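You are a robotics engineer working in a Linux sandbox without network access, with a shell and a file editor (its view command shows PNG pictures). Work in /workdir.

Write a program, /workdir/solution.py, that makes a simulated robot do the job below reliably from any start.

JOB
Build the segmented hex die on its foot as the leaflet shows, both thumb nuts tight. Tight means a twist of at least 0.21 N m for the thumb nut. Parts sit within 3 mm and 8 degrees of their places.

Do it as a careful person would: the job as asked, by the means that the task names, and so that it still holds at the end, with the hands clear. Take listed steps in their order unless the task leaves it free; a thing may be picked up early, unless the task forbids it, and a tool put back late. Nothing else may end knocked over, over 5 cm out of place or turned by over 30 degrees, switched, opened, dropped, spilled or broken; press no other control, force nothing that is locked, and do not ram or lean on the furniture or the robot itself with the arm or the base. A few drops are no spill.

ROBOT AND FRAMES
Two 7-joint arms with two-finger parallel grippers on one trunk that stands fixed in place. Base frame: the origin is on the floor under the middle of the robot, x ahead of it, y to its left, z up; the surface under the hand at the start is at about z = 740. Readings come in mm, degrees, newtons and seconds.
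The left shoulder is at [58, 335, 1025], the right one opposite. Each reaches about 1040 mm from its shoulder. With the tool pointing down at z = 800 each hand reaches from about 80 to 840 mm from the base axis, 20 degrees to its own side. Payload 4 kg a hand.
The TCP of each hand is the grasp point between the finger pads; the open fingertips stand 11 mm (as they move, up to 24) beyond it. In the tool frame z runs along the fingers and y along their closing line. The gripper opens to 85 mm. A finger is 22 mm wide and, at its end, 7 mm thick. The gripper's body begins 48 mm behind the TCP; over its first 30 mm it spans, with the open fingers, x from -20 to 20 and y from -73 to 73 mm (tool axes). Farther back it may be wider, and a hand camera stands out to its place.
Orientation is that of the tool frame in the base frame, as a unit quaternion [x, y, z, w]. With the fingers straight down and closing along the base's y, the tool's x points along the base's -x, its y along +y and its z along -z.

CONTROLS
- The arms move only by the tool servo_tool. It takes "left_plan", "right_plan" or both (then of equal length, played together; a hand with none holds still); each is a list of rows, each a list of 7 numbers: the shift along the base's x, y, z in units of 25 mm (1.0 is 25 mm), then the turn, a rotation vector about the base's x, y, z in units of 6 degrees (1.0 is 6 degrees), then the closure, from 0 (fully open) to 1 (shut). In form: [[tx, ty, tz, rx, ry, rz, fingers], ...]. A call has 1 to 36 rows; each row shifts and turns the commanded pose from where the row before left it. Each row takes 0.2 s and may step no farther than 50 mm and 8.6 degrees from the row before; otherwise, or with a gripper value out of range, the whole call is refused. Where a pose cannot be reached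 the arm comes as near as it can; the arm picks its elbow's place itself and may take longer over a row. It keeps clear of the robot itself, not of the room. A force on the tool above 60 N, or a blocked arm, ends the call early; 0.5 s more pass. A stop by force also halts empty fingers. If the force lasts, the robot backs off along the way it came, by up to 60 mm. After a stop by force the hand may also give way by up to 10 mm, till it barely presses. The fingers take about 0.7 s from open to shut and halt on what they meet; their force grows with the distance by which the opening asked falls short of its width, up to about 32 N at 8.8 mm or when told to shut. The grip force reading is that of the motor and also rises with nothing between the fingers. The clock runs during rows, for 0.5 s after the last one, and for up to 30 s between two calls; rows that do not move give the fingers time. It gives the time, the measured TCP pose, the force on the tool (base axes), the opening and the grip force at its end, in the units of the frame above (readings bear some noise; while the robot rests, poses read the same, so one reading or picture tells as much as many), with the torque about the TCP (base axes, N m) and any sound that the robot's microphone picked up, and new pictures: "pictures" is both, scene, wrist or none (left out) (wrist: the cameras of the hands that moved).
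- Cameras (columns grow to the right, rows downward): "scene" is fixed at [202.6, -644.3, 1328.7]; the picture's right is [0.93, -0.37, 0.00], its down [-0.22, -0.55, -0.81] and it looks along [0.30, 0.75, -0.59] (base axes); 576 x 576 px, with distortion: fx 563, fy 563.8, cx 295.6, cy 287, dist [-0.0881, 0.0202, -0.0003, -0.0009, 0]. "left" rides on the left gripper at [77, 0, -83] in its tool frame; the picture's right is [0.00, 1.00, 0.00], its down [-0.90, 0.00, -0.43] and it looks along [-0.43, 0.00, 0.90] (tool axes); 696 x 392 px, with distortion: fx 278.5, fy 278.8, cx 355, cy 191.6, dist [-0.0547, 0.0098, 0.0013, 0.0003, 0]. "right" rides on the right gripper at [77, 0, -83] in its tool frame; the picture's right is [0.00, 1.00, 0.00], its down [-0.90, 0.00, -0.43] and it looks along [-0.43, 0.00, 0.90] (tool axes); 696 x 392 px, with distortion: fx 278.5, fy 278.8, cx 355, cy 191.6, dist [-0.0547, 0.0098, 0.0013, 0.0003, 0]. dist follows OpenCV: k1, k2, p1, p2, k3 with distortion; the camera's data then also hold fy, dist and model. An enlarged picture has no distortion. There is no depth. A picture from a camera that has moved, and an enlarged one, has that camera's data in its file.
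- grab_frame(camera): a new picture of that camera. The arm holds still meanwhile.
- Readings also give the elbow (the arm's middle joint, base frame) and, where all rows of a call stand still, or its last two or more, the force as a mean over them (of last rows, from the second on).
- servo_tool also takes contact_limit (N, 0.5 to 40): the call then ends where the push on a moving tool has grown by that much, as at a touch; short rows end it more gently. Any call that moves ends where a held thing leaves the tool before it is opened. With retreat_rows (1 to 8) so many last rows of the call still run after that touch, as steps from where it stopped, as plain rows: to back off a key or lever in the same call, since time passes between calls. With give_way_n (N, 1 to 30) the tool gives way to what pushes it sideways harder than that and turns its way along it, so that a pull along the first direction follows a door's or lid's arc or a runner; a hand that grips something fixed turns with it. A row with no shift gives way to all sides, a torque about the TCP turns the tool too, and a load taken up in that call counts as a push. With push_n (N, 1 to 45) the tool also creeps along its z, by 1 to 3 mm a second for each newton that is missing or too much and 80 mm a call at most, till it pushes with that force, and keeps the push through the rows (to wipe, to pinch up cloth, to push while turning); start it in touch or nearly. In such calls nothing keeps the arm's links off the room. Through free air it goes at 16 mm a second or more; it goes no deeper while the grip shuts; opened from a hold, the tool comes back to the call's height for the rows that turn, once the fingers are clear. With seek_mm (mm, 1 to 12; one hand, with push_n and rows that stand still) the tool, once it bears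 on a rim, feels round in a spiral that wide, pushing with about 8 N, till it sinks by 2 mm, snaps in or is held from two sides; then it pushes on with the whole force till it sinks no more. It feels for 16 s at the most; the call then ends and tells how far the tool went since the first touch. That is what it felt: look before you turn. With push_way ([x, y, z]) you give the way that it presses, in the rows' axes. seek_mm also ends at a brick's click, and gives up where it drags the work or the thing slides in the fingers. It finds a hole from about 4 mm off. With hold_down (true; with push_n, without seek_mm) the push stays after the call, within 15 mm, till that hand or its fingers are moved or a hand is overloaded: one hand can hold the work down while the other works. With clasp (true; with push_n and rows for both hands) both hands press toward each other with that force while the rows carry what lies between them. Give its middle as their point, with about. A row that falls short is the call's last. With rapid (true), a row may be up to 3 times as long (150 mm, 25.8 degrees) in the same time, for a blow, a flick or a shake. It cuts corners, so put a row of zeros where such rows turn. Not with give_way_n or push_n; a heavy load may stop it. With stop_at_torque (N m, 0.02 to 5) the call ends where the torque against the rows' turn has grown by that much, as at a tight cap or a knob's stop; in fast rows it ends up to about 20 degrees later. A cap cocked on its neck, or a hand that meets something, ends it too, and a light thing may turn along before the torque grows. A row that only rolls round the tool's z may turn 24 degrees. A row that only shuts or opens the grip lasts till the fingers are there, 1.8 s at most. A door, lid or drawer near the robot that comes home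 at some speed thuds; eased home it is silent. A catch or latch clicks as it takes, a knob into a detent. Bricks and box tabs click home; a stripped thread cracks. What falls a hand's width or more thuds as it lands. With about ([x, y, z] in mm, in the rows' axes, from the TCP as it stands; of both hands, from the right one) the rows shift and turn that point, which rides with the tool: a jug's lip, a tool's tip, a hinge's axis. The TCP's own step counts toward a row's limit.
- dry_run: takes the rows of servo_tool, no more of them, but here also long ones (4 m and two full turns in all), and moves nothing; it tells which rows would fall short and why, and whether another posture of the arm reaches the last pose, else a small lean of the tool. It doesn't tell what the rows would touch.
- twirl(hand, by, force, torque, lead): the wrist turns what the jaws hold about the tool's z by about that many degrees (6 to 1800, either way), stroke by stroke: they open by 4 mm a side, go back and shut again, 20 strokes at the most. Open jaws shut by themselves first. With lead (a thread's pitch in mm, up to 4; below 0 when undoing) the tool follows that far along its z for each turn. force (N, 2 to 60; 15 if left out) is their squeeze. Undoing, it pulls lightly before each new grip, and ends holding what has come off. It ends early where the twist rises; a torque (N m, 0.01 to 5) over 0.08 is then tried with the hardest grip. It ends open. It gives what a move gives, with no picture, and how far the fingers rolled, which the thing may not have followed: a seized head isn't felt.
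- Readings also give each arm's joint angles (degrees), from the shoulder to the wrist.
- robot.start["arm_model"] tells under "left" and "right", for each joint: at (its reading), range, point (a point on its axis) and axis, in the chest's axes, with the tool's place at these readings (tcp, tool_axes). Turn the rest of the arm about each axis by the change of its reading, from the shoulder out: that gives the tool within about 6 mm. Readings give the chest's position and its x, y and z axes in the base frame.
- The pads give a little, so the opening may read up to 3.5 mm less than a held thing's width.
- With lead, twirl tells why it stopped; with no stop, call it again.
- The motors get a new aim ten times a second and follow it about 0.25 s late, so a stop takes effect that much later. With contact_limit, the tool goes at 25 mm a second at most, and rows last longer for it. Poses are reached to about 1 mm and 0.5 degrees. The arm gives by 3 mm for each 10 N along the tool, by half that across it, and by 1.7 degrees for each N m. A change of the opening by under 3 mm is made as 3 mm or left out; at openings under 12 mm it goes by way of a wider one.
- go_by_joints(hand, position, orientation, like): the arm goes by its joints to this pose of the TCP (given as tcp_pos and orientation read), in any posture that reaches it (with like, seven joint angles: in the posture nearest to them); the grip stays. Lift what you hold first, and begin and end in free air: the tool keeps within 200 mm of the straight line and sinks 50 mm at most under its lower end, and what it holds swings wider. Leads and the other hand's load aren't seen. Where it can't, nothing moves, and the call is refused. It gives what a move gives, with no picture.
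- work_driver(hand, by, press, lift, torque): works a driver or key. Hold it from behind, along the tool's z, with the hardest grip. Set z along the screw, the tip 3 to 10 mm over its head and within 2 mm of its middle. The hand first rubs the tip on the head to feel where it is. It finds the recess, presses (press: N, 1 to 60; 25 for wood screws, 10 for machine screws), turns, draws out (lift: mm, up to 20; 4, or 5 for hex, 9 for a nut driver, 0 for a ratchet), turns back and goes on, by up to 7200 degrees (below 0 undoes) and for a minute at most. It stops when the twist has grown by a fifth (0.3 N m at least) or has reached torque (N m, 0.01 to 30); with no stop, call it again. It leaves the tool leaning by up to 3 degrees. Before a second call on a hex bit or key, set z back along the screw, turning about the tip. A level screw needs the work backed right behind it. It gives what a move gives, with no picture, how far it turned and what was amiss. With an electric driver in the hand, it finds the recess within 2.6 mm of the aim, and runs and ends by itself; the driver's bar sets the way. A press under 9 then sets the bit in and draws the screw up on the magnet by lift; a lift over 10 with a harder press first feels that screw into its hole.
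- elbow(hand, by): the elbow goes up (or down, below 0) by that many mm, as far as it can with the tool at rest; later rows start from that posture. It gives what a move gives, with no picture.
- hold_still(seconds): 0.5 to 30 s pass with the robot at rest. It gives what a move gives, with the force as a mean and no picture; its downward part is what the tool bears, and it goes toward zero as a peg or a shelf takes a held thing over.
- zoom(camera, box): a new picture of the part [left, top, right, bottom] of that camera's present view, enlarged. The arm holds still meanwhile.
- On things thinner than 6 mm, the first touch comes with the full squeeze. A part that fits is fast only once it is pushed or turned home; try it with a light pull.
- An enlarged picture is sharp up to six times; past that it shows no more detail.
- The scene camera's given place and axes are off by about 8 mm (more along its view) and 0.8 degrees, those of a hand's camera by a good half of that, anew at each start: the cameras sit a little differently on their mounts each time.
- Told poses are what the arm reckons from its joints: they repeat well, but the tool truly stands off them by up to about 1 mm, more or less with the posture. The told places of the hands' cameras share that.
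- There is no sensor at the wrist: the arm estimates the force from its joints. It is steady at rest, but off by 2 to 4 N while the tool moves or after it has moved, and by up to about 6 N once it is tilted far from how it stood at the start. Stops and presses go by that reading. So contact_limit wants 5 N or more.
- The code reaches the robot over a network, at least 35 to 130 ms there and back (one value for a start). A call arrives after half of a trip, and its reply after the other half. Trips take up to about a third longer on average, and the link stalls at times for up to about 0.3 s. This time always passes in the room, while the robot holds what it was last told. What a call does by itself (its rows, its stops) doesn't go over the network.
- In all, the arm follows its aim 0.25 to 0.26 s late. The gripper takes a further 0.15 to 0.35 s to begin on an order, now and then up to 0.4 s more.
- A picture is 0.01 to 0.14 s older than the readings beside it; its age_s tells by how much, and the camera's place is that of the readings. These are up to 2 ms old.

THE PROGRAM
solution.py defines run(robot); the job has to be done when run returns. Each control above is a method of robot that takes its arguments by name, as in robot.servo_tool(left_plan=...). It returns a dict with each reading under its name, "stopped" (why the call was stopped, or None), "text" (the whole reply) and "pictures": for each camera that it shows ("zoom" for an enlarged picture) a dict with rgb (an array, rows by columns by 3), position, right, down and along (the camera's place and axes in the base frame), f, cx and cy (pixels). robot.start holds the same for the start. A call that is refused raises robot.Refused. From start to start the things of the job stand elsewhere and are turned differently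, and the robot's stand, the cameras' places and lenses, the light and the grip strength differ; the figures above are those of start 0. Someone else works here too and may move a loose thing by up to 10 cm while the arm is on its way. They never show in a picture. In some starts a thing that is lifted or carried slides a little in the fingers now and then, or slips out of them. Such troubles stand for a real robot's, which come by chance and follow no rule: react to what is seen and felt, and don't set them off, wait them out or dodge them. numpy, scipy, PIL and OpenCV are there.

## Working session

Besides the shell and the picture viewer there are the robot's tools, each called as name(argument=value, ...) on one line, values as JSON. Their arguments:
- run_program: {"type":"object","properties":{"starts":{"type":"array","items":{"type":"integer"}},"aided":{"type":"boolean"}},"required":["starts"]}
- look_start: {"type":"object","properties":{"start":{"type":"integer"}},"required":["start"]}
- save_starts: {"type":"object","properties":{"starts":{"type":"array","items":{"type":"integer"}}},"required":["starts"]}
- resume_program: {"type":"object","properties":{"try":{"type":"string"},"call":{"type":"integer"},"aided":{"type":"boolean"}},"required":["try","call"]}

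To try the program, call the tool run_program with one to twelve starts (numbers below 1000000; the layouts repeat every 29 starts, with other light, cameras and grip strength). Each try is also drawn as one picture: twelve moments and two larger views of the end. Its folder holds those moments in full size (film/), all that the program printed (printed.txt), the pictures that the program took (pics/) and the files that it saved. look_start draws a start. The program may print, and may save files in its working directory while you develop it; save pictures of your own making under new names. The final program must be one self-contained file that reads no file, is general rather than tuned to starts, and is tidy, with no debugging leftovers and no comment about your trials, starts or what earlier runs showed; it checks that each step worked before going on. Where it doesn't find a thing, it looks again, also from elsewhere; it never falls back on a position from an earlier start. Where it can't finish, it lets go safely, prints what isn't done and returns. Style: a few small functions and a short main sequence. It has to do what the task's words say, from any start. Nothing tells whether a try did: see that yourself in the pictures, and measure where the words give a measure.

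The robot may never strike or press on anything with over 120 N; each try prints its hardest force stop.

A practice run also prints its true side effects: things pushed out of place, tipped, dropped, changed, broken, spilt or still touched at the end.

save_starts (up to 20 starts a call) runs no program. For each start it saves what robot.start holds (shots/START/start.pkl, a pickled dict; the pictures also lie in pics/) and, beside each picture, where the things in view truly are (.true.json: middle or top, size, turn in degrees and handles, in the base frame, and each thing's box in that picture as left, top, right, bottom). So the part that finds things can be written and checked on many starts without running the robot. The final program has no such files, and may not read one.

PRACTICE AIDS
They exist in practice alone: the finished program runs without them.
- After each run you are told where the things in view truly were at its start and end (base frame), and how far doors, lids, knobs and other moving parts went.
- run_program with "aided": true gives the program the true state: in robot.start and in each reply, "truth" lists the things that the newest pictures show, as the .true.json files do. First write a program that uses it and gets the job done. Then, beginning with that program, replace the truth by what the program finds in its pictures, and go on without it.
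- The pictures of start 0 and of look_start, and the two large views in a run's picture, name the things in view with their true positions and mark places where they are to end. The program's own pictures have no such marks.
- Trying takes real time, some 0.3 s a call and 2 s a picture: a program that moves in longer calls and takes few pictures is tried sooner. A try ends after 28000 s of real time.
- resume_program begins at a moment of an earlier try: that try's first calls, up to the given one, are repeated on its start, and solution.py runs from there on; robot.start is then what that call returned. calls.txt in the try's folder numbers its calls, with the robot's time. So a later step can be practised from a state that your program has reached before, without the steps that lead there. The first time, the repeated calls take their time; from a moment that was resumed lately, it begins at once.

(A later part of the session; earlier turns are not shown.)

View /workdir/tmp/a.png

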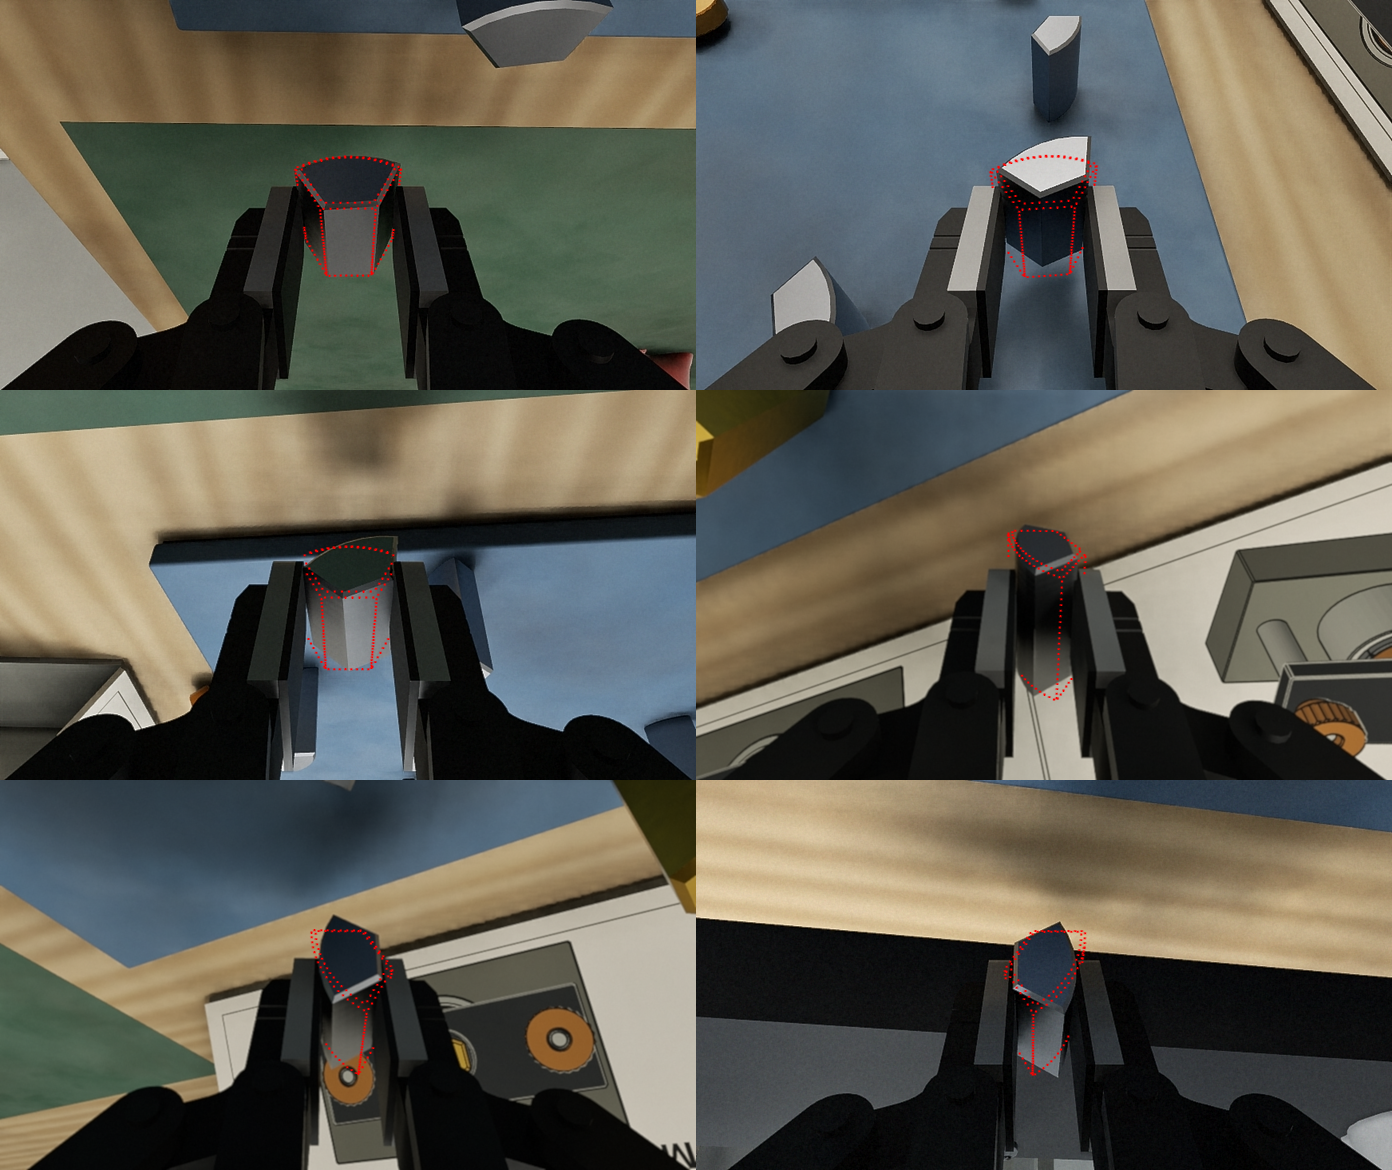

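```bash
cd /workdir && ls && wc -l src/*.py tmp/*.py build.py && cat build.py && cat src/a_geom.py src/b_parts.py src/bb_parts.py
```

```text
build.py
pics
runs
shots
solution.py
src
start0
tmp
   176 src/a_geom.py
    50 src/b_parts.py
    61 src/bb_parts.py
   205 src/c_see.py
   182 src/d_bench.py
   139 src/e_hand.py
   199 src/f_plan.py
   175 src/g_move.py
   248 src/h_job.py
    19 tmp/ba0.py
    43 tmp/base0.py
    37 tmp/collect.py
    56 tmp/dbg.py
     4 tmp/ed.py
     8 tmp/ik0.py
    13 tmp/kin0.py
    44 tmp/lib.py
    11 tmp/meas.py
    58 tmp/meas2.py
    18 tmp/models0.py
    16 tmp/noise.py
    13 tmp/t1.py
    32 tmp/t2.py
    19 tmp/t3.py
    21 tmp/t4.py
    15 tmp/t5.py
    17 tmp/t6.py
    23 tmp/t7.py
    11 tmp/t8.py
    27 tmp/t9.py
     9 tmp/x1.py
    13 build.py
  1962 total
"""build.py [final] | [RUN CALL] [+extra.py]: concatenates the sources into solution.py"""
import sys,glob,pickle,base64,re
args=sys.argv[1:]; src=''.join(open(f).read() for f in sorted(glob.glob('/workdir/src/*.py')))
extra=''.join(open(a[1:]).read() for a in args if a[0]=='+'); args=[a for a in args if a[0]!='+']
if args==['final']:
    src=src.replace('restored(hands) or explore(hands)  #D','explore(hands)')
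    src=''.join(l for l in src.splitlines(True) if not l.rstrip().endswith('#D'))
else:
    src+='\n'+open('/workdir/tmp/dbg.py').read()+extra
    if args:
        st=[e for e in pickle.load(open(f'/workdir/runs/{args[0]}/log.pkl','rb')) if e['tag']=='state' and e['call']==int(args[1])][0]
        src+='STATE=%r\n'%base64.b64encode(pickle.dumps(st))
open('/workdir/solution.py','w').write(src); compile(src,'solution.py','exec'); print(len(src.splitlines()),'lines')
import copy
import functools
import itertools

import cv2
import numpy as np
from scipy.optimize import least_squares
from scipy.spatial import ConvexHull
from scipy.spatial.transform import Rotation

# ---------------------------------------------------------------- geometry

X, Y, Z = np.eye(3)


def unit(v):
    v = np.asarray(v, float)
    return v / np.maximum(np.linalg.norm(v, axis=-1, keepdims=True), 1e-9)


def turn(axis, degrees):
    """Rotation matrix about an axis."""
    return cv2.Rodrigues(unit(axis) * np.radians(degrees))[0]


def rotvec(matrix):
    """Rotation vector of a matrix, in degrees."""
    return Rotation.from_matrix(matrix).as_rotvec(degrees=True)


def pose(position=(0, 0, 0), rotation=np.eye(3)):
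    T = np.eye(4)
    T[:3, :3], T[:3, 3] = rotation, position
    return T


def twist(v):
    """Small motion from a shift (mm) and a rotation vector (radians)."""
    return pose(v[:3], cv2.Rodrigues(np.array(v[3:6], float))[0])


def inverse(T):
    return pose(-T[:3, :3].T @ T[:3, 3], T[:3, :3].T)


def moved(T, points):
    return np.asarray(points, float) @ T[:3, :3].T + T[:3, 3]


def shifted(T, shift):
    return pose(T[:3, 3] + shift, T[:3, :3])


def angle_between(a, b):
    return np.degrees(np.arccos(np.clip(unit(a) @ unit(b), -1, 1)))


def apart(A, B):
    """The distance and the angle between two poses."""
    return np.linalg.norm(A[:3, 3] - B[:3, 3]), np.linalg.norm(rotvec(A[:3, :3] @ B[:3, :3].T))


def aligning(a, b):
    """The smallest rotation that takes direction a to direction b."""
    axis = np.cross(a, b)
    if np.linalg.norm(axis) < 1e-6:
        axis = np.cross(a, [0.3, 0.9, 0.1])
    return turn(axis, angle_between(a, b))


RIDGE, VALLEY, SMOOTH = range(3)


class Loft:
    """A convex outline swept through a profile of (offset, height) pairs.

    The profile runs with the material on its left. `sides` holds (direction in degrees, distance)
    of the outline's sides; without it the outline is a point, and the loft is a turned shape.
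    """

    def __init__(self, profile, sides=None, at=(0, 0), hollow=False):
        self.profile, self.at, self.hollow = np.array(profile, float), np.array(at, float), hollow
        self.round = sides is None
        count = int(np.clip(self.profile[:, 0].max() * 3, 24, 60)) // 4 * 4
        sides = np.array([(360 * i / count, 0) for i in range(count)] if self.round else sides, float)
        self.normals = np.c_[np.cos(np.radians(sides[:, 0])), np.sin(np.radians(sides[:, 0]))]
        self.distances = sides[:, 1]

    def corners(self, offset, height):
        pairs = np.stack([self.normals, np.roll(self.normals, 1, 0)], 1)
        if self.round:
            flat = unit(pairs.sum(1)) * offset * (1 + 3.3 / len(pairs) ** 2)
        else:
            reach = np.c_[self.distances, np.roll(self.distances, 1)] + offset
            flat = np.linalg.solve(pairs, reach[..., None])[..., 0]
        return np.c_[flat + self.at, np.full(len(flat), height)]

    def edges(self):
        """Rows of (start, end, first face normal, second face normal, kind, ring)."""
        runs = np.diff(self.profile, axis=0)
        faces = [np.c_[self.normals * dz, np.full(len(self.normals), -ds)] for ds, dz in unit(runs)]
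        rings = [self.corners(*vertex) for vertex in self.profile]
        rows = []
        for k in range(1, len(runs)):
            bend = runs[k - 1, 0] * runs[k, 1] - runs[k - 1, 1] * runs[k, 0]
            rows += zip(rings[k], np.roll(rings[k], -1, 0), faces[k - 1], faces[k],
                        itertools.repeat(RIDGE if bend > 0 else VALLEY), itertools.repeat(k))
        for k in np.flatnonzero(runs[:, 1] > 2.5):
            before = np.roll(faces[k], 1, 0)
            kinds = np.where((faces[k] * before).sum(1) > 0.93, SMOOTH, RIDGE)
            rows += zip(rings[k], rings[k + 1], faces[k], before, kinds, itertools.repeat(-k))
        return rows

    def contains(self, points):
        flat = points[..., :2] - self.at
        if self.round:
            offset = np.hypot(flat[..., 0], flat[..., 1])
        else:
            offset = (flat @ self.normals.T - self.distances).max(-1)
        inside = np.zeros(offset.shape, bool)
        for (s0, z0), (s1, z1) in zip(self.profile, self.profile[1:]):
            if z0 != z1:
                share = (points[..., 2] - z0) / (z1 - z0)
                inside ^= (share >= 0) & (share < 1) & (offset < s0 + share * (s1 - s0))
        return inside


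class Shape:
    """A solid made of lofts, with points along its edges."""

    def __init__(self, *lofts, spacing=1.5):
        self.lofts = lofts
        rows = []
        for n, loft in enumerate(lofts):
            for start, end, first, second, kind, ring in loft.edges():
                length = np.linalg.norm(end - start)
                count = max(1, round(length / spacing))
                rows += [(start + (end - start) * (i + 0.5) / count, unit(end - start), first, second, kind,
                          length / count, n * 100 + ring) for i in range(count)]
        (self.points, self.tangents, self.first, self.second, self.kinds,
         self.lengths, self.rings) = map(np.array, zip(*rows))
        self.radius, self.sketches = np.linalg.norm(self.points, axis=1).max(), {}

    def contains(self, points):
        inside = np.zeros(points.shape[:-1], bool)
        for loft in self.lofts:
            inside = inside & ~loft.contains(points) if loft.hollow else inside | loft.contains(points)
        return inside

    def hides(self, points, eye):
        """Which of the points, given in the shape's frame, it hides from the eye."""
        rays = unit(eye - points)
        near = np.linalg.norm(np.cross(points, rays), axis=1) < self.radius
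        hidden = np.zeros(len(points), bool)
        steps = np.cumsum(np.linspace(0.7, 5, 34))[:, None, None]
        hidden[near] = self.contains(points[near] + steps * rays[near]).any(0)
        return hidden

    def visible(self, eye):
        """Indices of the edge points that show from the eye, given in the shape's frame."""
        rays = unit(eye - self.points)
        a, b = (rays * self.first).sum(1), (rays * self.second).sum(1)
        shown = np.select([self.kinds == RIDGE, self.kinds == VALLEY], [np.maximum(a, b) > 0.03, np.minimum(a, b) > 0.03],
                          a * b < 0)
        index = np.flatnonzero(shown)
        lifted = self.points[index] + 0.25 * unit(self.first[index] + self.second[index])
        return index[~self.hides(lifted, eye)]

    def sketch(self, eye):
        """A thinned set of the edge points that show from about that side."""
        key = tuple(np.round(unit(eye) * 9))
        if key not in self.sketches:
            index = self.visible(unit(key) * 400)
            cells = np.round(np.c_[self.points[index] / 4, np.abs(self.tangents[index]) * 1.4])
            self.sketches[key] = index[np.unique(cells, axis=0, return_index=True)[1]]
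        return self.sketches[key]


# ---------------------------------------------------------------- the kit

def hexagon(apothem):
    return [(60 * i, apothem) for i in range(6)]


def rectangle(half_length, half_width):
    return [(0, half_length), (90, half_width), (180, half_length), (270, half_width)]


def prism(sides, low, high, chamfer, at=(0, 0)):
    c = chamfer
    return Loft([(-c - 1, low), (-c, low), (0, low + c), (0, high - c), (-c, high), (-c - 1, high)], sides, at)


def tube(inner, outer, half, inner_chamfer, outer_chamfer):
    a, b, middle = inner_chamfer, outer_chamfer, (inner + outer) / 2
    return Loft([(middle, -half), (outer - b, -half), (outer, b - half), (outer, half - b), (outer - b, half),
                 (inner + a, half), (inner, half - a), (inner, a - half), (inner + a, -half), (middle, -half)])


def bore(radius, half, x=0):
    return Loft([(radius + 2, half), (radius + 1, half), (radius, half - 1), (radius, 1 - half),
                 (radius + 1, -half), (radius + 2, -half)], at=(x, 0), hollow=True)


def stud(x):
    return Loft([(9, 0), (7, 0), (7, 36.5), (6.5, 37), (4, 37), (4, 58.1), (3, 60), (0, 60)], at=(x, 0))


STUD_X, STUD_TOP = 50, 60
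BOARD_Z, TABLE_Z = -24, -36
BOARD_HALF = np.array([290, 130])
SEGMENT_RADIUS = 17.15

FOOT = Shape(prism(rectangle(66, 40), BOARD_Z, 0, 0.6),
             Loft([(27, 0), (25.5, 0), (24.35, -1.15), (24.35, -8), (0, -8)], hollow=True),
             Loft([(2, -8), (0, -8), (0, -1.15), (-1.15, 0), (-3, 0)], hexagon(10.17)),
             stud(-STUD_X), stud(STUD_X), spacing=2.5)
SEGMENT = Shape(prism([(a, 23.81 - SEGMENT_RADIUS * np.cos(np.radians(a))) for a in range(-25, 26, 10)]
                      + [(120, 8.465), (180, 6.8), (240, 8.465)], -18, 18, 0.9))
RING = Shape(tube(24.45, 29.5, 13, 1.4, 0.6))
BAR = Shape(prism(hexagon(10), -30, 30, 1.45))
WASHER = Shape(tube(12.2, 23.4, 4.5, 1, 0.6))
PLATE = Shape(prism(rectangle(63, 22), -4.5, 4.5, 0.6), bore(12.45, 4.5), bore(4.65, 4.5, -STUD_X),
              bore(4.65, 4.5, STUD_X), spacing=2.5)
NUT = Shape(Loft([(6, -8), (7.4, -8), (8, -7.4), (8, -2), (13.1, -2), (13.7, -1.3), (13.7, 7.3), (13.1, 8),
                  (4.9, 8), (4.3, 7.4), (4.3, -7.4), (4.9, -8), (6, -8)]))
LEAFLET_HALF, LEAFLET_LEAN = np.array([148.5, 210]), 30
LEAFLET = Shape(prism(rectangle(*LEAFLET_HALF), -1, 0, 0.2), spacing=6)


class Part:
    """A kind of thing.

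    stances: the ways it rests, as (its own direction that points down, the range of yaw that looks different).
    folds, flips: its symmetry about its axis, and whether it is the same upside down.
    pinches: the turns about its axis at which the jaws can hold it; the first suits building it in.
    tips: how high over its middle the fingertips may be for that, the best first.
    entry: how high over the foot the things stand that it is lowered over or between.
    fall: how high over its seat it may be let go.
    """

    def __init__(self, name, shape, stances, count=1, folds=1, flips=True, pinches=(0,), tips=(), entry=28, fall=0):
        self.name, self.shape, self.count, self.pinches, self.tips = name, shape, count, pinches, tips
        self.round, self.flips, self.entry, self.fall = folds > 6, flips, entry, fall
        self.spins = [pose(rotation=turn(Z, 360 * k / folds)) for k in range(folds)]
        self.planes = ConvexHull(shape.points).equations
        outside = np.flatnonzero(~self.encloses(shape.points, 0.3))
        outside = outside[np.unique(np.round(shape.points[outside] / 3), axis=0, return_index=True)[1]]
        self.hull, self.normals = shape.points[outside], (shape.first + shape.second)[outside]
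        self.half = shape.points[:, 2].max()
        step = np.clip(230 / shape.radius, 2, 20)
        self.rests = [[turn(Z, yaw) @ aligning(down, -Z)
                       for yaw in np.linspace(-span / 2, span / 2, max(1, round(span / step)), endpoint=False)]
                      for down, span in stances]

    def encloses(self, points, depth=1):
        return (points @ self.planes[:, :3].T + self.planes[:, 3]).max(1) < -depth

    def alike(self, T):
        """The poses that look the same as this one."""
        if self.round and abs(T[2, 2]) < 0.995:
            T = T @ pose(rotation=turn(Z, np.degrees(np.arctan2(T[2, 1], T[2, 0]))))
        ends = [T, T @ pose(rotation=turn(X, 180))] if self.flips else [T]
        return [end @ spin for end in ends for spin in self.spins]


def tipped(degrees):
    return turn(Y, degrees) @ -Z


P_FOOT = Part("foot", FOOT, [(-Z, 180)])
P_LEAFLET = Part("leaflet", LEAFLET, [(tipped(90 - LEAFLET_LEAN), 40)])
P_SEGMENT = Part("segment", SEGMENT, [(-Z, 360), (X, 180), (-X, 180), (turn(Z, 120) @ X, 360)], count=6,
                 pinches=(90, 0, 60, 120), tips=(13.8,), fall=4.5)
P_RING = Part("stress ring", RING, [(-Z, 0), (tipped(20), 360), (X, 180)], folds=24, tips=(-3, 3))
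P_BAR = Part("hex bar", BAR, [(-Z, 60), (X, 180)], folds=6, pinches=(30, 0), tips=(8, 18))
P_WASHER = Part("washer", WASHER, [(-Z, 0), (tipped(25), 360), (X, 180)], folds=24, tips=(-2.8, -0.5),
                entry=STUD_TOP)
P_PLATE = Part("clamp plate", PLATE, [(-Z, 180)], folds=2, tips=(-2.8,), entry=STUD_TOP)
P_NUT = Part("thumb nut", NUT, [(-Z, 0), (Z, 0), (tipped(24), 360), (tipped(50), 360), (X, 360)], count=2,
             folds=24, flips=False, tips=(-2.5, 0.5), entry=STUD_TOP, fall=9)
PARTS = P_SEGMENT, P_RING, P_BAR, P_WASHER, P_PLATE, P_NUT

# The leaflet's order, with each place in the foot's frame.
PLACES = [(P_SEGMENT, pose(rotation=turn(Z, 60 * k)) @ pose([SEGMENT_RADIUS + 0.15, 0, 10])) for k in (0, 2, 4, 1, 3, 5)] + [
    (P_RING, pose([0, 0, 13])), (P_BAR, pose([0, 0, 30])), (P_WASHER, pose([0, 0, 32.5])),
    (P_PLATE, pose([0, 0, 41.5])), (P_NUT, pose([-STUD_X, 0, 54])), (P_NUT, pose([STUD_X, 0, 54]))]
```

```bash
cd /workdir && cat src/c_see.py src/d_bench.py
```

```text
# ---------------------------------------------------------------- seeing

CAMERA_AXES = np.array([Y, unit([-0.9023, 0, -0.431]), unit([-0.431, 0, 0.9023])]).T
NOMINAL_MOUNT = pose([77, 0, -83], CAMERA_AXES)


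DIRECTIONS, BORDER = 12, 60


class View:
    """An undistorted picture with the pose of the tool that took it."""

    def __init__(self, picture, tool, mount, gap):
        self.rgb, self.tool, self.mount, self.gap = picture["rgb"], tool, mount, gap
        self.focal, self.centre = picture["f"], np.array([picture["cx"], picture["cy"]])
        self.size, self.camera = np.array(self.rgb.shape[1::-1]), tool @ mount
        self.eye, self.back = self.camera[:3, 3], inverse(self.camera)
        self.image = cv2.GaussianBlur(np.log(self.rgb.astype(np.float32) + 22), (0, 0), 0.8)
        steps = np.linalg.norm(self.image[::3, 2::3][:, :200] - self.image[::3, :-2:3][:, :200], axis=2) / 2
        self.faint = max(0.012, 2.5 * float(np.median(steps)))
        self.maps = self.shrink = None

    def from_tool(self):
        """The same picture, with the tool's frame in place of the base frame."""
        view = copy.copy(self)
        view.tool, view.camera, view.eye, view.back = pose(), self.mount, self.mount[:3, 3], inverse(self.mount)
        return view

    def project(self, points):
        seen = moved(self.back, points)
        return seen[..., :2] / np.maximum(seen[..., 2:], 1) * self.focal + self.centre

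    def covers(self, pixels, margin=3):
        return ((pixels > margin) & (pixels < self.size - margin)).all(-1)

    def scale(self, point):
        """Pixels to the millimetre at a point."""
        return self.focal / max(moved(self.back, point)[2], 1)

    def map_edges(self, point):
        """Maps, for each direction, how much an edge near each cell stands out; cells are 0.7 mm at the point."""
        if self.maps is not None:
            return
        self.shrink = min(1, 1.4 / self.scale(point))
        image = cv2.resize(self.image, None, fx=self.shrink, fy=self.shrink, interpolation=cv2.INTER_AREA)
        dx, dy = cv2.Sobel(image, -1, 1, 0, scale=1 / 8), cv2.Sobel(image, -1, 0, 1, scale=1 / 8)
        slopes = [np.linalg.norm(dx * float(np.cos(a)) + dy * float(np.sin(a)), axis=2)
                  for a in np.arange(DIRECTIONS) * np.pi / DIRECTIONS]
        free = np.ones(image.shape[:2], np.float32)
        for box in finger_boxes(self.gap):
            corners = self.project(moved(self.tool, list(itertools.product(*box.T)))) * self.shrink
            cv2.fillConvexPoly(free, cv2.convexHull(corners.astype(np.int32)), 0)
        free, maps = cv2.erode(free, np.ones((7, 7))), []
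        for across, along in zip(slopes, np.roll(slopes, DIRECTIONS // 2, 0)):
            strength = np.maximum(across - 1.5 * along - 0.012, 0)
            near = cv2.GaussianBlur(cv2.dilate(strength / (strength + 0.03), np.ones((3, 3))), (0, 0), 1)
            maps.append(np.pad((near - 0.12 - 0.7 * cv2.blur(near, (25, 25))) * free, BORDER))
        self.maps = np.array(maps)

    def cells(self, pixels):
        """Flat indices of pixels in one of the edge maps."""
        cells = np.rint((pixels + 0.5) * self.shrink - 0.5).astype(np.int32) + BORDER
        return cells[..., 1] * self.maps.shape[2] + cells[..., 0]

    def shown(self, shape, T, others=()):
        """Indices of the shape's edge points that neither it, the others nor the fingers hide."""
        index = shape.visible(moved(inverse(T), self.eye))
        points = moved(T, shape.points[index])
        keep = self.covers(self.project(points))
        keep &= ~behind_fingers(moved(inverse(self.tool), points), self.mount[:3, 3], self.gap)
        for other, place in others:
            back = inverse(place)
            keep[keep] = ~other.hides(moved(back, points[keep]), moved(back, self.eye))
        return index[keep]

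    def probe(self, shape, T, index, reach):
        """Where the edge points fall, their normals, and the edges met along them within `reach` pixels."""
        points = moved(T, shape.points[index])
        pixels = self.project(points)
        run = (self.project(points + 0.1 * shape.tangents[index] @ T[:3, :3].T) - pixels) * 10
        along = unit(run)
        normals = along[:, ::-1] * [-1, 1]
        steps = np.arange(-np.ceil(reach) - 3, np.ceil(reach) + 3.5)
        lanes = []
        for side in (-2, 0, 2):
            grid = ((pixels + side * along)[:, None] + normals[:, None] * steps[:, None]).astype(np.float32)
            lanes.append(cv2.remap(self.image, grid, None, cv2.INTER_LINEAR, borderMode=cv2.BORDER_REPLICATE))
        profile = sum(lanes) / 3
        slope = np.linalg.norm(profile[:, 2:] - profile[:, :-2], axis=2) / 2
        sideways = np.linalg.norm(lanes[2] - lanes[0], axis=2)[:, 2:-2] / 4
        before, peak, after = slope[:, :-2], slope[:, 1:-1], slope[:, 2:]
        offsets = steps[2:-2] + np.clip(0.5 * (before - after) / np.minimum(before - 2 * peak + after, -1e-9), -.5, .5)
        strength = np.where((peak >= before) & (peak > after), np.maximum(peak - 1.5 * sideways - self.faint / 2, 0), 0)
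        lengths = shape.lengths[index] * np.linalg.norm(run, axis=1) / self.scale(T[:3, 3])
        return points, normals, offsets, strength / (strength + self.faint), lengths


def finger_boxes(gap):
    """Corner pairs of boxes that hold the fingers and their links, in the tool's frame."""
    g, t = gap / 2, tip_reach(gap)
    one = np.array([[[-11, g, t - 38], [11, g + 7.3, t]],
                    [[-10, g, t - 45], [10, g + 14, t - 6]],
                    [[-19, g - 1, t - 58], [19, g + 15, t - 36]],
                    [[-14, g, t - 58], [14, g + 34, t - 42]],
                    [[-19, min(g, 20), t - 74], [19, min(g + 46, 76), t - 58]]])
    other = one * [1, -1, 1]
    return np.concatenate([one, np.stack([other.min(1), other.max(1)], 1)])


def tip_reach(gap):
    """How far the fingertips stand beyond the TCP at an opening."""
    return np.sqrt(57.5 ** 2 - (gap / 2 - 5.7) ** 2) - 33.3


def behind_fingers(points, eye, gap):
    boxes = finger_boxes(gap) + np.array([[-0.4], [0.4]])
    rays = points - eye
    shares = (boxes[:, :, None] - eye) / np.where(np.abs(rays) < 1e-6, 1e-6, rays)
    enter, leave = shares.min(1).max(-1), shares.max(1).min(-1)
    return ((enter < leave) & (enter < 1)).any(0)


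def sweep(shape, rotation, centres, views):
    """The edge evidence for the shape, turned so, at each of some places that lie close together."""
    middle, total = centres.mean(0), np.zeros(len(centres))
    for view in views:
        index = shape.sketch((view.eye - middle) @ rotation)
        points = middle + shape.points[index] @ rotation.T
        pixels = view.project(points)
        keep = view.covers(pixels, -BORDER / 3 / view.shrink)
        run = view.project(points[keep] + shape.tangents[index[keep]] @ rotation.T) - pixels[keep]
        direction = np.rint(np.arctan2(run[:, 0], -run[:, 1]) / np.pi * DIRECTIONS).astype(np.int32) % DIRECTIONS
        cells = direction * view.maps[0].size + view.cells(pixels[keep]) - view.cells(view.project(middle))
        evidence = view.maps.take(cells[:, None] + view.cells(view.project(centres)), mode="clip")
        total += (np.linalg.norm(run, axis=1) / view.scale(middle)).astype(np.float32) @ evidence
    return total


def edge_rows(view, shape, T, index, blur):
    """Least-squares rows that draw the shape's edges to the picture's: points, directions, gaps, weights."""
    scale = view.scale(T[:3, 3])
    width = max(blur * scale, 0.8)
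    points, normals, offsets, evidence, lengths = view.probe(shape, T, index, 2.5 * width)
    pull = evidence * np.exp(-0.5 * (offsets / width) ** 2)
    total = pull.sum(1) + 1e-9
    seen = moved(view.back, points)
    directions = np.c_[normals, -(normals * seen[:, :2]).sum(1) / seen[:, 2]] * (view.focal / seen[:, 2:] / scale)
    weights = lengths * total / (total + 0.25) * (scale / width) ** 2 * 0.25
    return points, directions @ view.camera[:3, :3].T, (pull * offsets).sum(1) / total / scale, weights


def support(shape, T, views, others=()):
    """How well the pictures bear a pose out: (evidence in mm of edge, share of the edges that are there)."""
    found = expected = 0
    for view in views:
        index = view.shown(shape, T, others)
        if len(index):
            width = max(0.2 * view.scale(T[:3, 3]), 0.9)
            _, _, offsets, evidence, lengths = view.probe(shape, T, index, 2.5 * width)
            found += lengths @ (evidence * np.exp(-0.5 * (offsets / width) ** 2)).max(1)
            expected += lengths.sum()
    return found - 0.25 * expected, found / max(expected, 30)


def fit(shape, T, views, slack, blurs, others=(), anchor=None):
    """Moves a pose till the shape's edges lie on those in the pictures.

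    `slack` tells how far it may stray from the anchor, along and about the base axes (mm, degrees).
    """
    anchor = T if anchor is None else anchor
    stiffness = np.diag(1 / np.r_[slack[:3], np.radians(slack[3:])] ** 2)
    damping = np.diag([1, 1, 1, 300, 300, 300]) * 0.02
    for step, blur in enumerate(blurs):
        if step % 3 == 0:
            shown = [(view, view.shown(shape, T, others)) for view in views]
        strayed = np.r_[T[:3, 3] - anchor[:3, 3], cv2.Rodrigues(T[:3, :3] @ anchor[:3, :3].T)[0][:, 0]]
        normal, push = stiffness + damping / blur ** 2, -stiffness @ strayed
        for view, index in shown:
            if len(index):
                points, directions, gaps, weights = edge_rows(view, shape, T, index, blur)
                rows = np.c_[directions, np.cross(points - T[:3, 3], directions)]
                normal, push = normal + rows.T * weights @ rows, push + rows.T * weights @ gaps
        change = np.linalg.solve(normal, push)
        T = pose(T[:3, 3] + change[:3], cv2.Rodrigues(change[3:])[0] @ T[:3, :3])
    return T


COARSE, FINE = (2, 1.5, 1.2, 0.9, 0.7, 0.5, 0.35, 0.25, 0.2), (0.4, 0.3, 0.25, 0.2, 0.15, 0.15)


def polish(shape, T, views, slack, others=(), anchor=None):
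    """A fine fit, begun from several sides, since every chamfer shows two edges."""
    anchor = T if anchor is None else anchor
    best = fit(shape, T, views, slack, FINE, others, anchor)
    score = support(shape, best, views, others)
    axes = views[0].camera[:3, :3]
    ray = unit(best[:3, 3] - views[0].camera[:3, 3])
    for shift in (*(sign * 0.8 * axes[:, k] for k in (0, 1) for sign in (1, -1)), 2 * ray, -2 * ray):
        trial = fit(shape, shifted(best, shift), views, slack, FINE, others, anchor)
        trial_score = support(shape, trial, views, others)
        if trial_score[0] > score[0]:
            best, score = trial, trial_score
    return best, score


# ---------------------------------------------------------------- what lies where

MAP_CORNER, MAP_SIZE = np.array([-100, -1000]), (1300, 2000)
FIXTURES = [(0, 0, *BOARD_HALF, BOARD_Z), (-240, 88, 5, 29, -16), (-160, 88, 5, 29, -16),
            (0, 0, 46, 49, -16), (0, 0, 74, 24, -16), (0, 0, 66, 40, 0)]
AROUND = np.array([[1, 1, 0], [-1, 1, 0], [-1, -1, 0], [1, -1, 0]])
PATCH = 72
LOOSE = np.array([4, 4, 2, 8, 8, 12.0])


class Thing:
    def __init__(self, part, place, evidence=0.0, share=0.0):
        self.part, self.pose, self.evidence, self.share = part, place, evidence, share

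    @property
    def centre(self):
        return self.pose[:3, 3]

    @property
    def hull(self):
        return moved(self.pose, self.part.hull)

    def overlaps(self, other):
        if np.linalg.norm(self.centre - other.centre) > self.part.shape.radius + other.part.shape.radius:
            return False
        return any(b.part.encloses(moved(inverse(b.pose), a.centre + (a.hull - a.centre) * scale)).any()
                   for a, b in ((self, other), (other, self)) for scale in (0.2, 0.5, 0.8))


def paint(heights, points):
    """Raises a height map, within the points' outline, to the highest of them."""
    cells = np.rint((points[:, :2] - MAP_CORNER) * 8).astype(np.int32)[:, ::-1]
    low, high = np.maximum(cells.min(0) // 8, 0), cells.max(0) // 8 + 2
    window = heights[low[1]:high[1], low[0]:high[0]]
    if window.size:
        outline = cv2.convexHull((cells - low * 8).astype(np.int32))
        inside = cv2.fillConvexPoly(np.zeros(window.shape, np.uint8), outline, 1, shift=3) > 0
        window[inside] = np.maximum(window[inside], points[:, 2].max())


def map_cells(points):
    return np.rint(points[..., :2]).astype(np.int32) @ np.array([MAP_SIZE[1], 1], np.int32)


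def height_at(heights, points):
    return heights.take(map_cells(points[..., :2] - MAP_CORNER), mode="clip")


def widened(heights, margin):
    return cv2.dilate(heights, np.ones((2 * margin + 1, 2 * margin + 1)))


def settled(floor, part, rotation, places):
    """The centres at which a part, turned so, rests on a height map over these places."""
    points = part.hull @ rotation.T
    points = points[(points[:, 2] < points[:, 2].min() + 26) & (part.normals @ rotation[2] < 0)]
    under = floor.take(map_cells(places[:, :2] - MAP_CORNER) + map_cells(points)[:, None], mode="clip")
    return np.c_[places[:, :2], (under - points[:, 2:].astype(np.float32)).max(0)]


def best_views(views, point, count=3):
    """The views that hold a point farthest inside their frames."""
    margins = [np.minimum(view.project(point), view.size - view.project(point)).min() / view.scale(point)
               for view in views]
    return [views[k] for k in np.argsort(margins)[::-1][:count] if margins[k] > 0]


def guesses(floor, parts, views, centre, patches, choose=best_views):
    """Coarse poses at which parts may lie, within some square patches about a centre; the likeliest first."""
    found, cells = [], np.arange(1.5, PATCH, 3) - PATCH / 2
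    grid = np.dstack(np.meshgrid(cells, cells, [0])).reshape(-1, 3)
    for view in views:
        view.map_edges(centre)
    for i, j in itertools.product(*(np.arange(count) - (count - 1) / 2 for count in patches)):
        middle = centre + [PATCH * i, PATCH * j, 0]
        near = choose(views, middle)
        for part in parts if near else ():
            for rotations in part.rests:
                centres = [settled(floor, part, rotation, grid + middle) for rotation in rotations]
                scores = np.array([sweep(part.shape, *rest, near) for rest in zip(rotations, centres)]) / len(near)
                best = scores.max(0).reshape(len(cells), -1)
                for k in np.flatnonzero((best == widened(best, 3)) & (best > 7)):
                    n = scores[:, k].argmax()
                    found.append(Thing(part, pose(centres[n][k], rotations[n]), scores[n, k]))
    return sorted(found, key=lambda thing: -thing.evidence)


def locate(part, height, views, centre, patches, slack):
    """The best fit of a large thing that stands at about a given height."""
    floor, found = np.full(MAP_SIZE, height, np.float32), [Thing(part, None)]
    for guess in guesses(floor, [part], views, centre, patches, lambda views, _: views)[:4]:
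        place = fit(part.shape, guess.pose, views, np.array(slack), (4, 4, 3, 2.5) + COARSE)
        found.append(Thing(part, place, *support(part.shape, place, views)))
    return max(found, key=lambda thing: thing.evidence)


class Bench:
    """The foot on its board, the leaflet, the loose parts and those that are built in."""

    def __init__(self, foot):
        self.foot, self.leaflet, self.loose, self.built = foot, None, [], {}
        self.ground = np.full(MAP_SIZE, foot[2, 3] + TABLE_Z, np.float32)
        for x, y, half_x, half_y, top in FIXTURES:
            paint(self.ground, moved(foot, AROUND * [half_x, half_y, 0] + [x, y, top]))
        self.fixed = self.ground.copy()
        for x in (-STUD_X, STUD_X):
            paint(self.fixed, moved(foot, stud(x).corners(7, 37)))
            paint(self.fixed, moved(foot, stud(x).corners(4.5, STUD_TOP)))

    def stand_leaflet(self, panel):
        """Takes the leaflet, and the room behind its front, as an obstacle."""
        self.leaflet = panel
        for x in np.arange(-LEAFLET_HALF[0], LEAFLET_HALF[0], 2):
            edge = moved(panel, [[x, LEAFLET_HALF[1] + 3, 1], [x, -LEAFLET_HALF[1] - 3, 1]])
            paint(self.fixed, np.r_[edge, edge - 200 * unit(panel[:3, 2] * [1, 1, 0])])

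    def wanted(self, part):
        return part.count - sum(thing.part is part for thing in self.built.values())

    def likely(self, part):
        """The best-seen loose things of a kind, as many as are still wanted."""
        things = sorted((thing for thing in self.loose if thing.part is part), key=lambda thing: -thing.evidence)
        return things[:self.wanted(part)]

    def obstacles(self, but=None):
        heights = self.fixed.copy()
        for thing in itertools.chain(self.built.values(), *map(self.likely, PARTS)):
            if thing is not but:
                paint(heights, thing.hull)
        return heights

    def hiders(self, but=None):
        return [(FOOT, self.foot)] + [(thing.part.shape, thing.pose) for thing in self.built.values()
                                      if thing is not but]

    def has_room(self, thing):
        """Whether a pose keeps out of the board, the foot, the leaflet and what is built."""
        core = thing.centre + (thing.hull - thing.centre) * 0.7
        over_pocket = np.linalg.norm((core - self.foot[:3, 3])[:, :2], axis=1) < 24
        return ((core[:, 2] + 2 + 8 * over_pocket > height_at(self.ground, core)).all()
                and height_at(self.fixed, thing.centre) == height_at(self.ground, thing.centre)
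                and not any(map(thing.overlaps, self.built.values())))

    def refined(self, thing, views):
        shape, views = thing.part.shape, best_views(views, thing.centre)
        others = self.hiders() if np.linalg.norm(thing.centre - self.foot[:3, 3]) < 150 else ()
        place = fit(shape, thing.pose, views, LOOSE, COARSE[1:], others)
        evidence, share = support(shape, place, views, others)
        return Thing(thing.part, self.levelled(thing.part, place), evidence / max(len(views), 2), share)

    def levelled(self, part, place):
        """A pose made plumb or level if it nearly is, and then kept out of the ground."""
        axis = place[:3, 2]
        for straight in (Z * np.sign(axis[2]), axis * [1, 1, 0]):
            if angle_between(axis, straight) < 4:
                place = pose(place[:3, 3], aligning(axis, straight) @ place[:3, :3])
                sunk = height_at(self.ground, place[:3, 3]) - moved(place, part.hull)[:, 2].min()
                return shifted(place, sunk * Z) if -1.5 < sunk < 2.5 else place
        return place

    def identify(self, views, centre, patches):
        """Finds the loose parts within some patches about a centre, in place of those known there."""
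        floor = self.ground.copy()
        for thing in self.built.values():
            paint(floor, thing.hull)
        parts = [part for part in PARTS if self.wanted(part)]
        trials = [guess for guess in guesses(-widened(-floor, 2), parts, views, centre, patches)
                  if guess.evidence > 0.4 * guess.part.shape.radius and self.has_room(guess)]

        def within(thing, margin):
            return (np.abs(thing.centre - centre)[:2] < np.array(patches) * PATCH / 2 + margin).all()

        trials += [thing for thing in self.loose if within(thing, 25)]
        found = []
        for thing in sorted((self.refined(trial, views) for trial in trials), key=lambda trial: -trial.evidence):
            if thing.share > 0.42 and self.has_room(thing) and not any(map(thing.overlaps, found)):
                found.append(thing)
        self.loose = found + [thing for thing in self.loose
                              if not within(thing, 0) and not any(map(thing.overlaps, found))]
        return found
```

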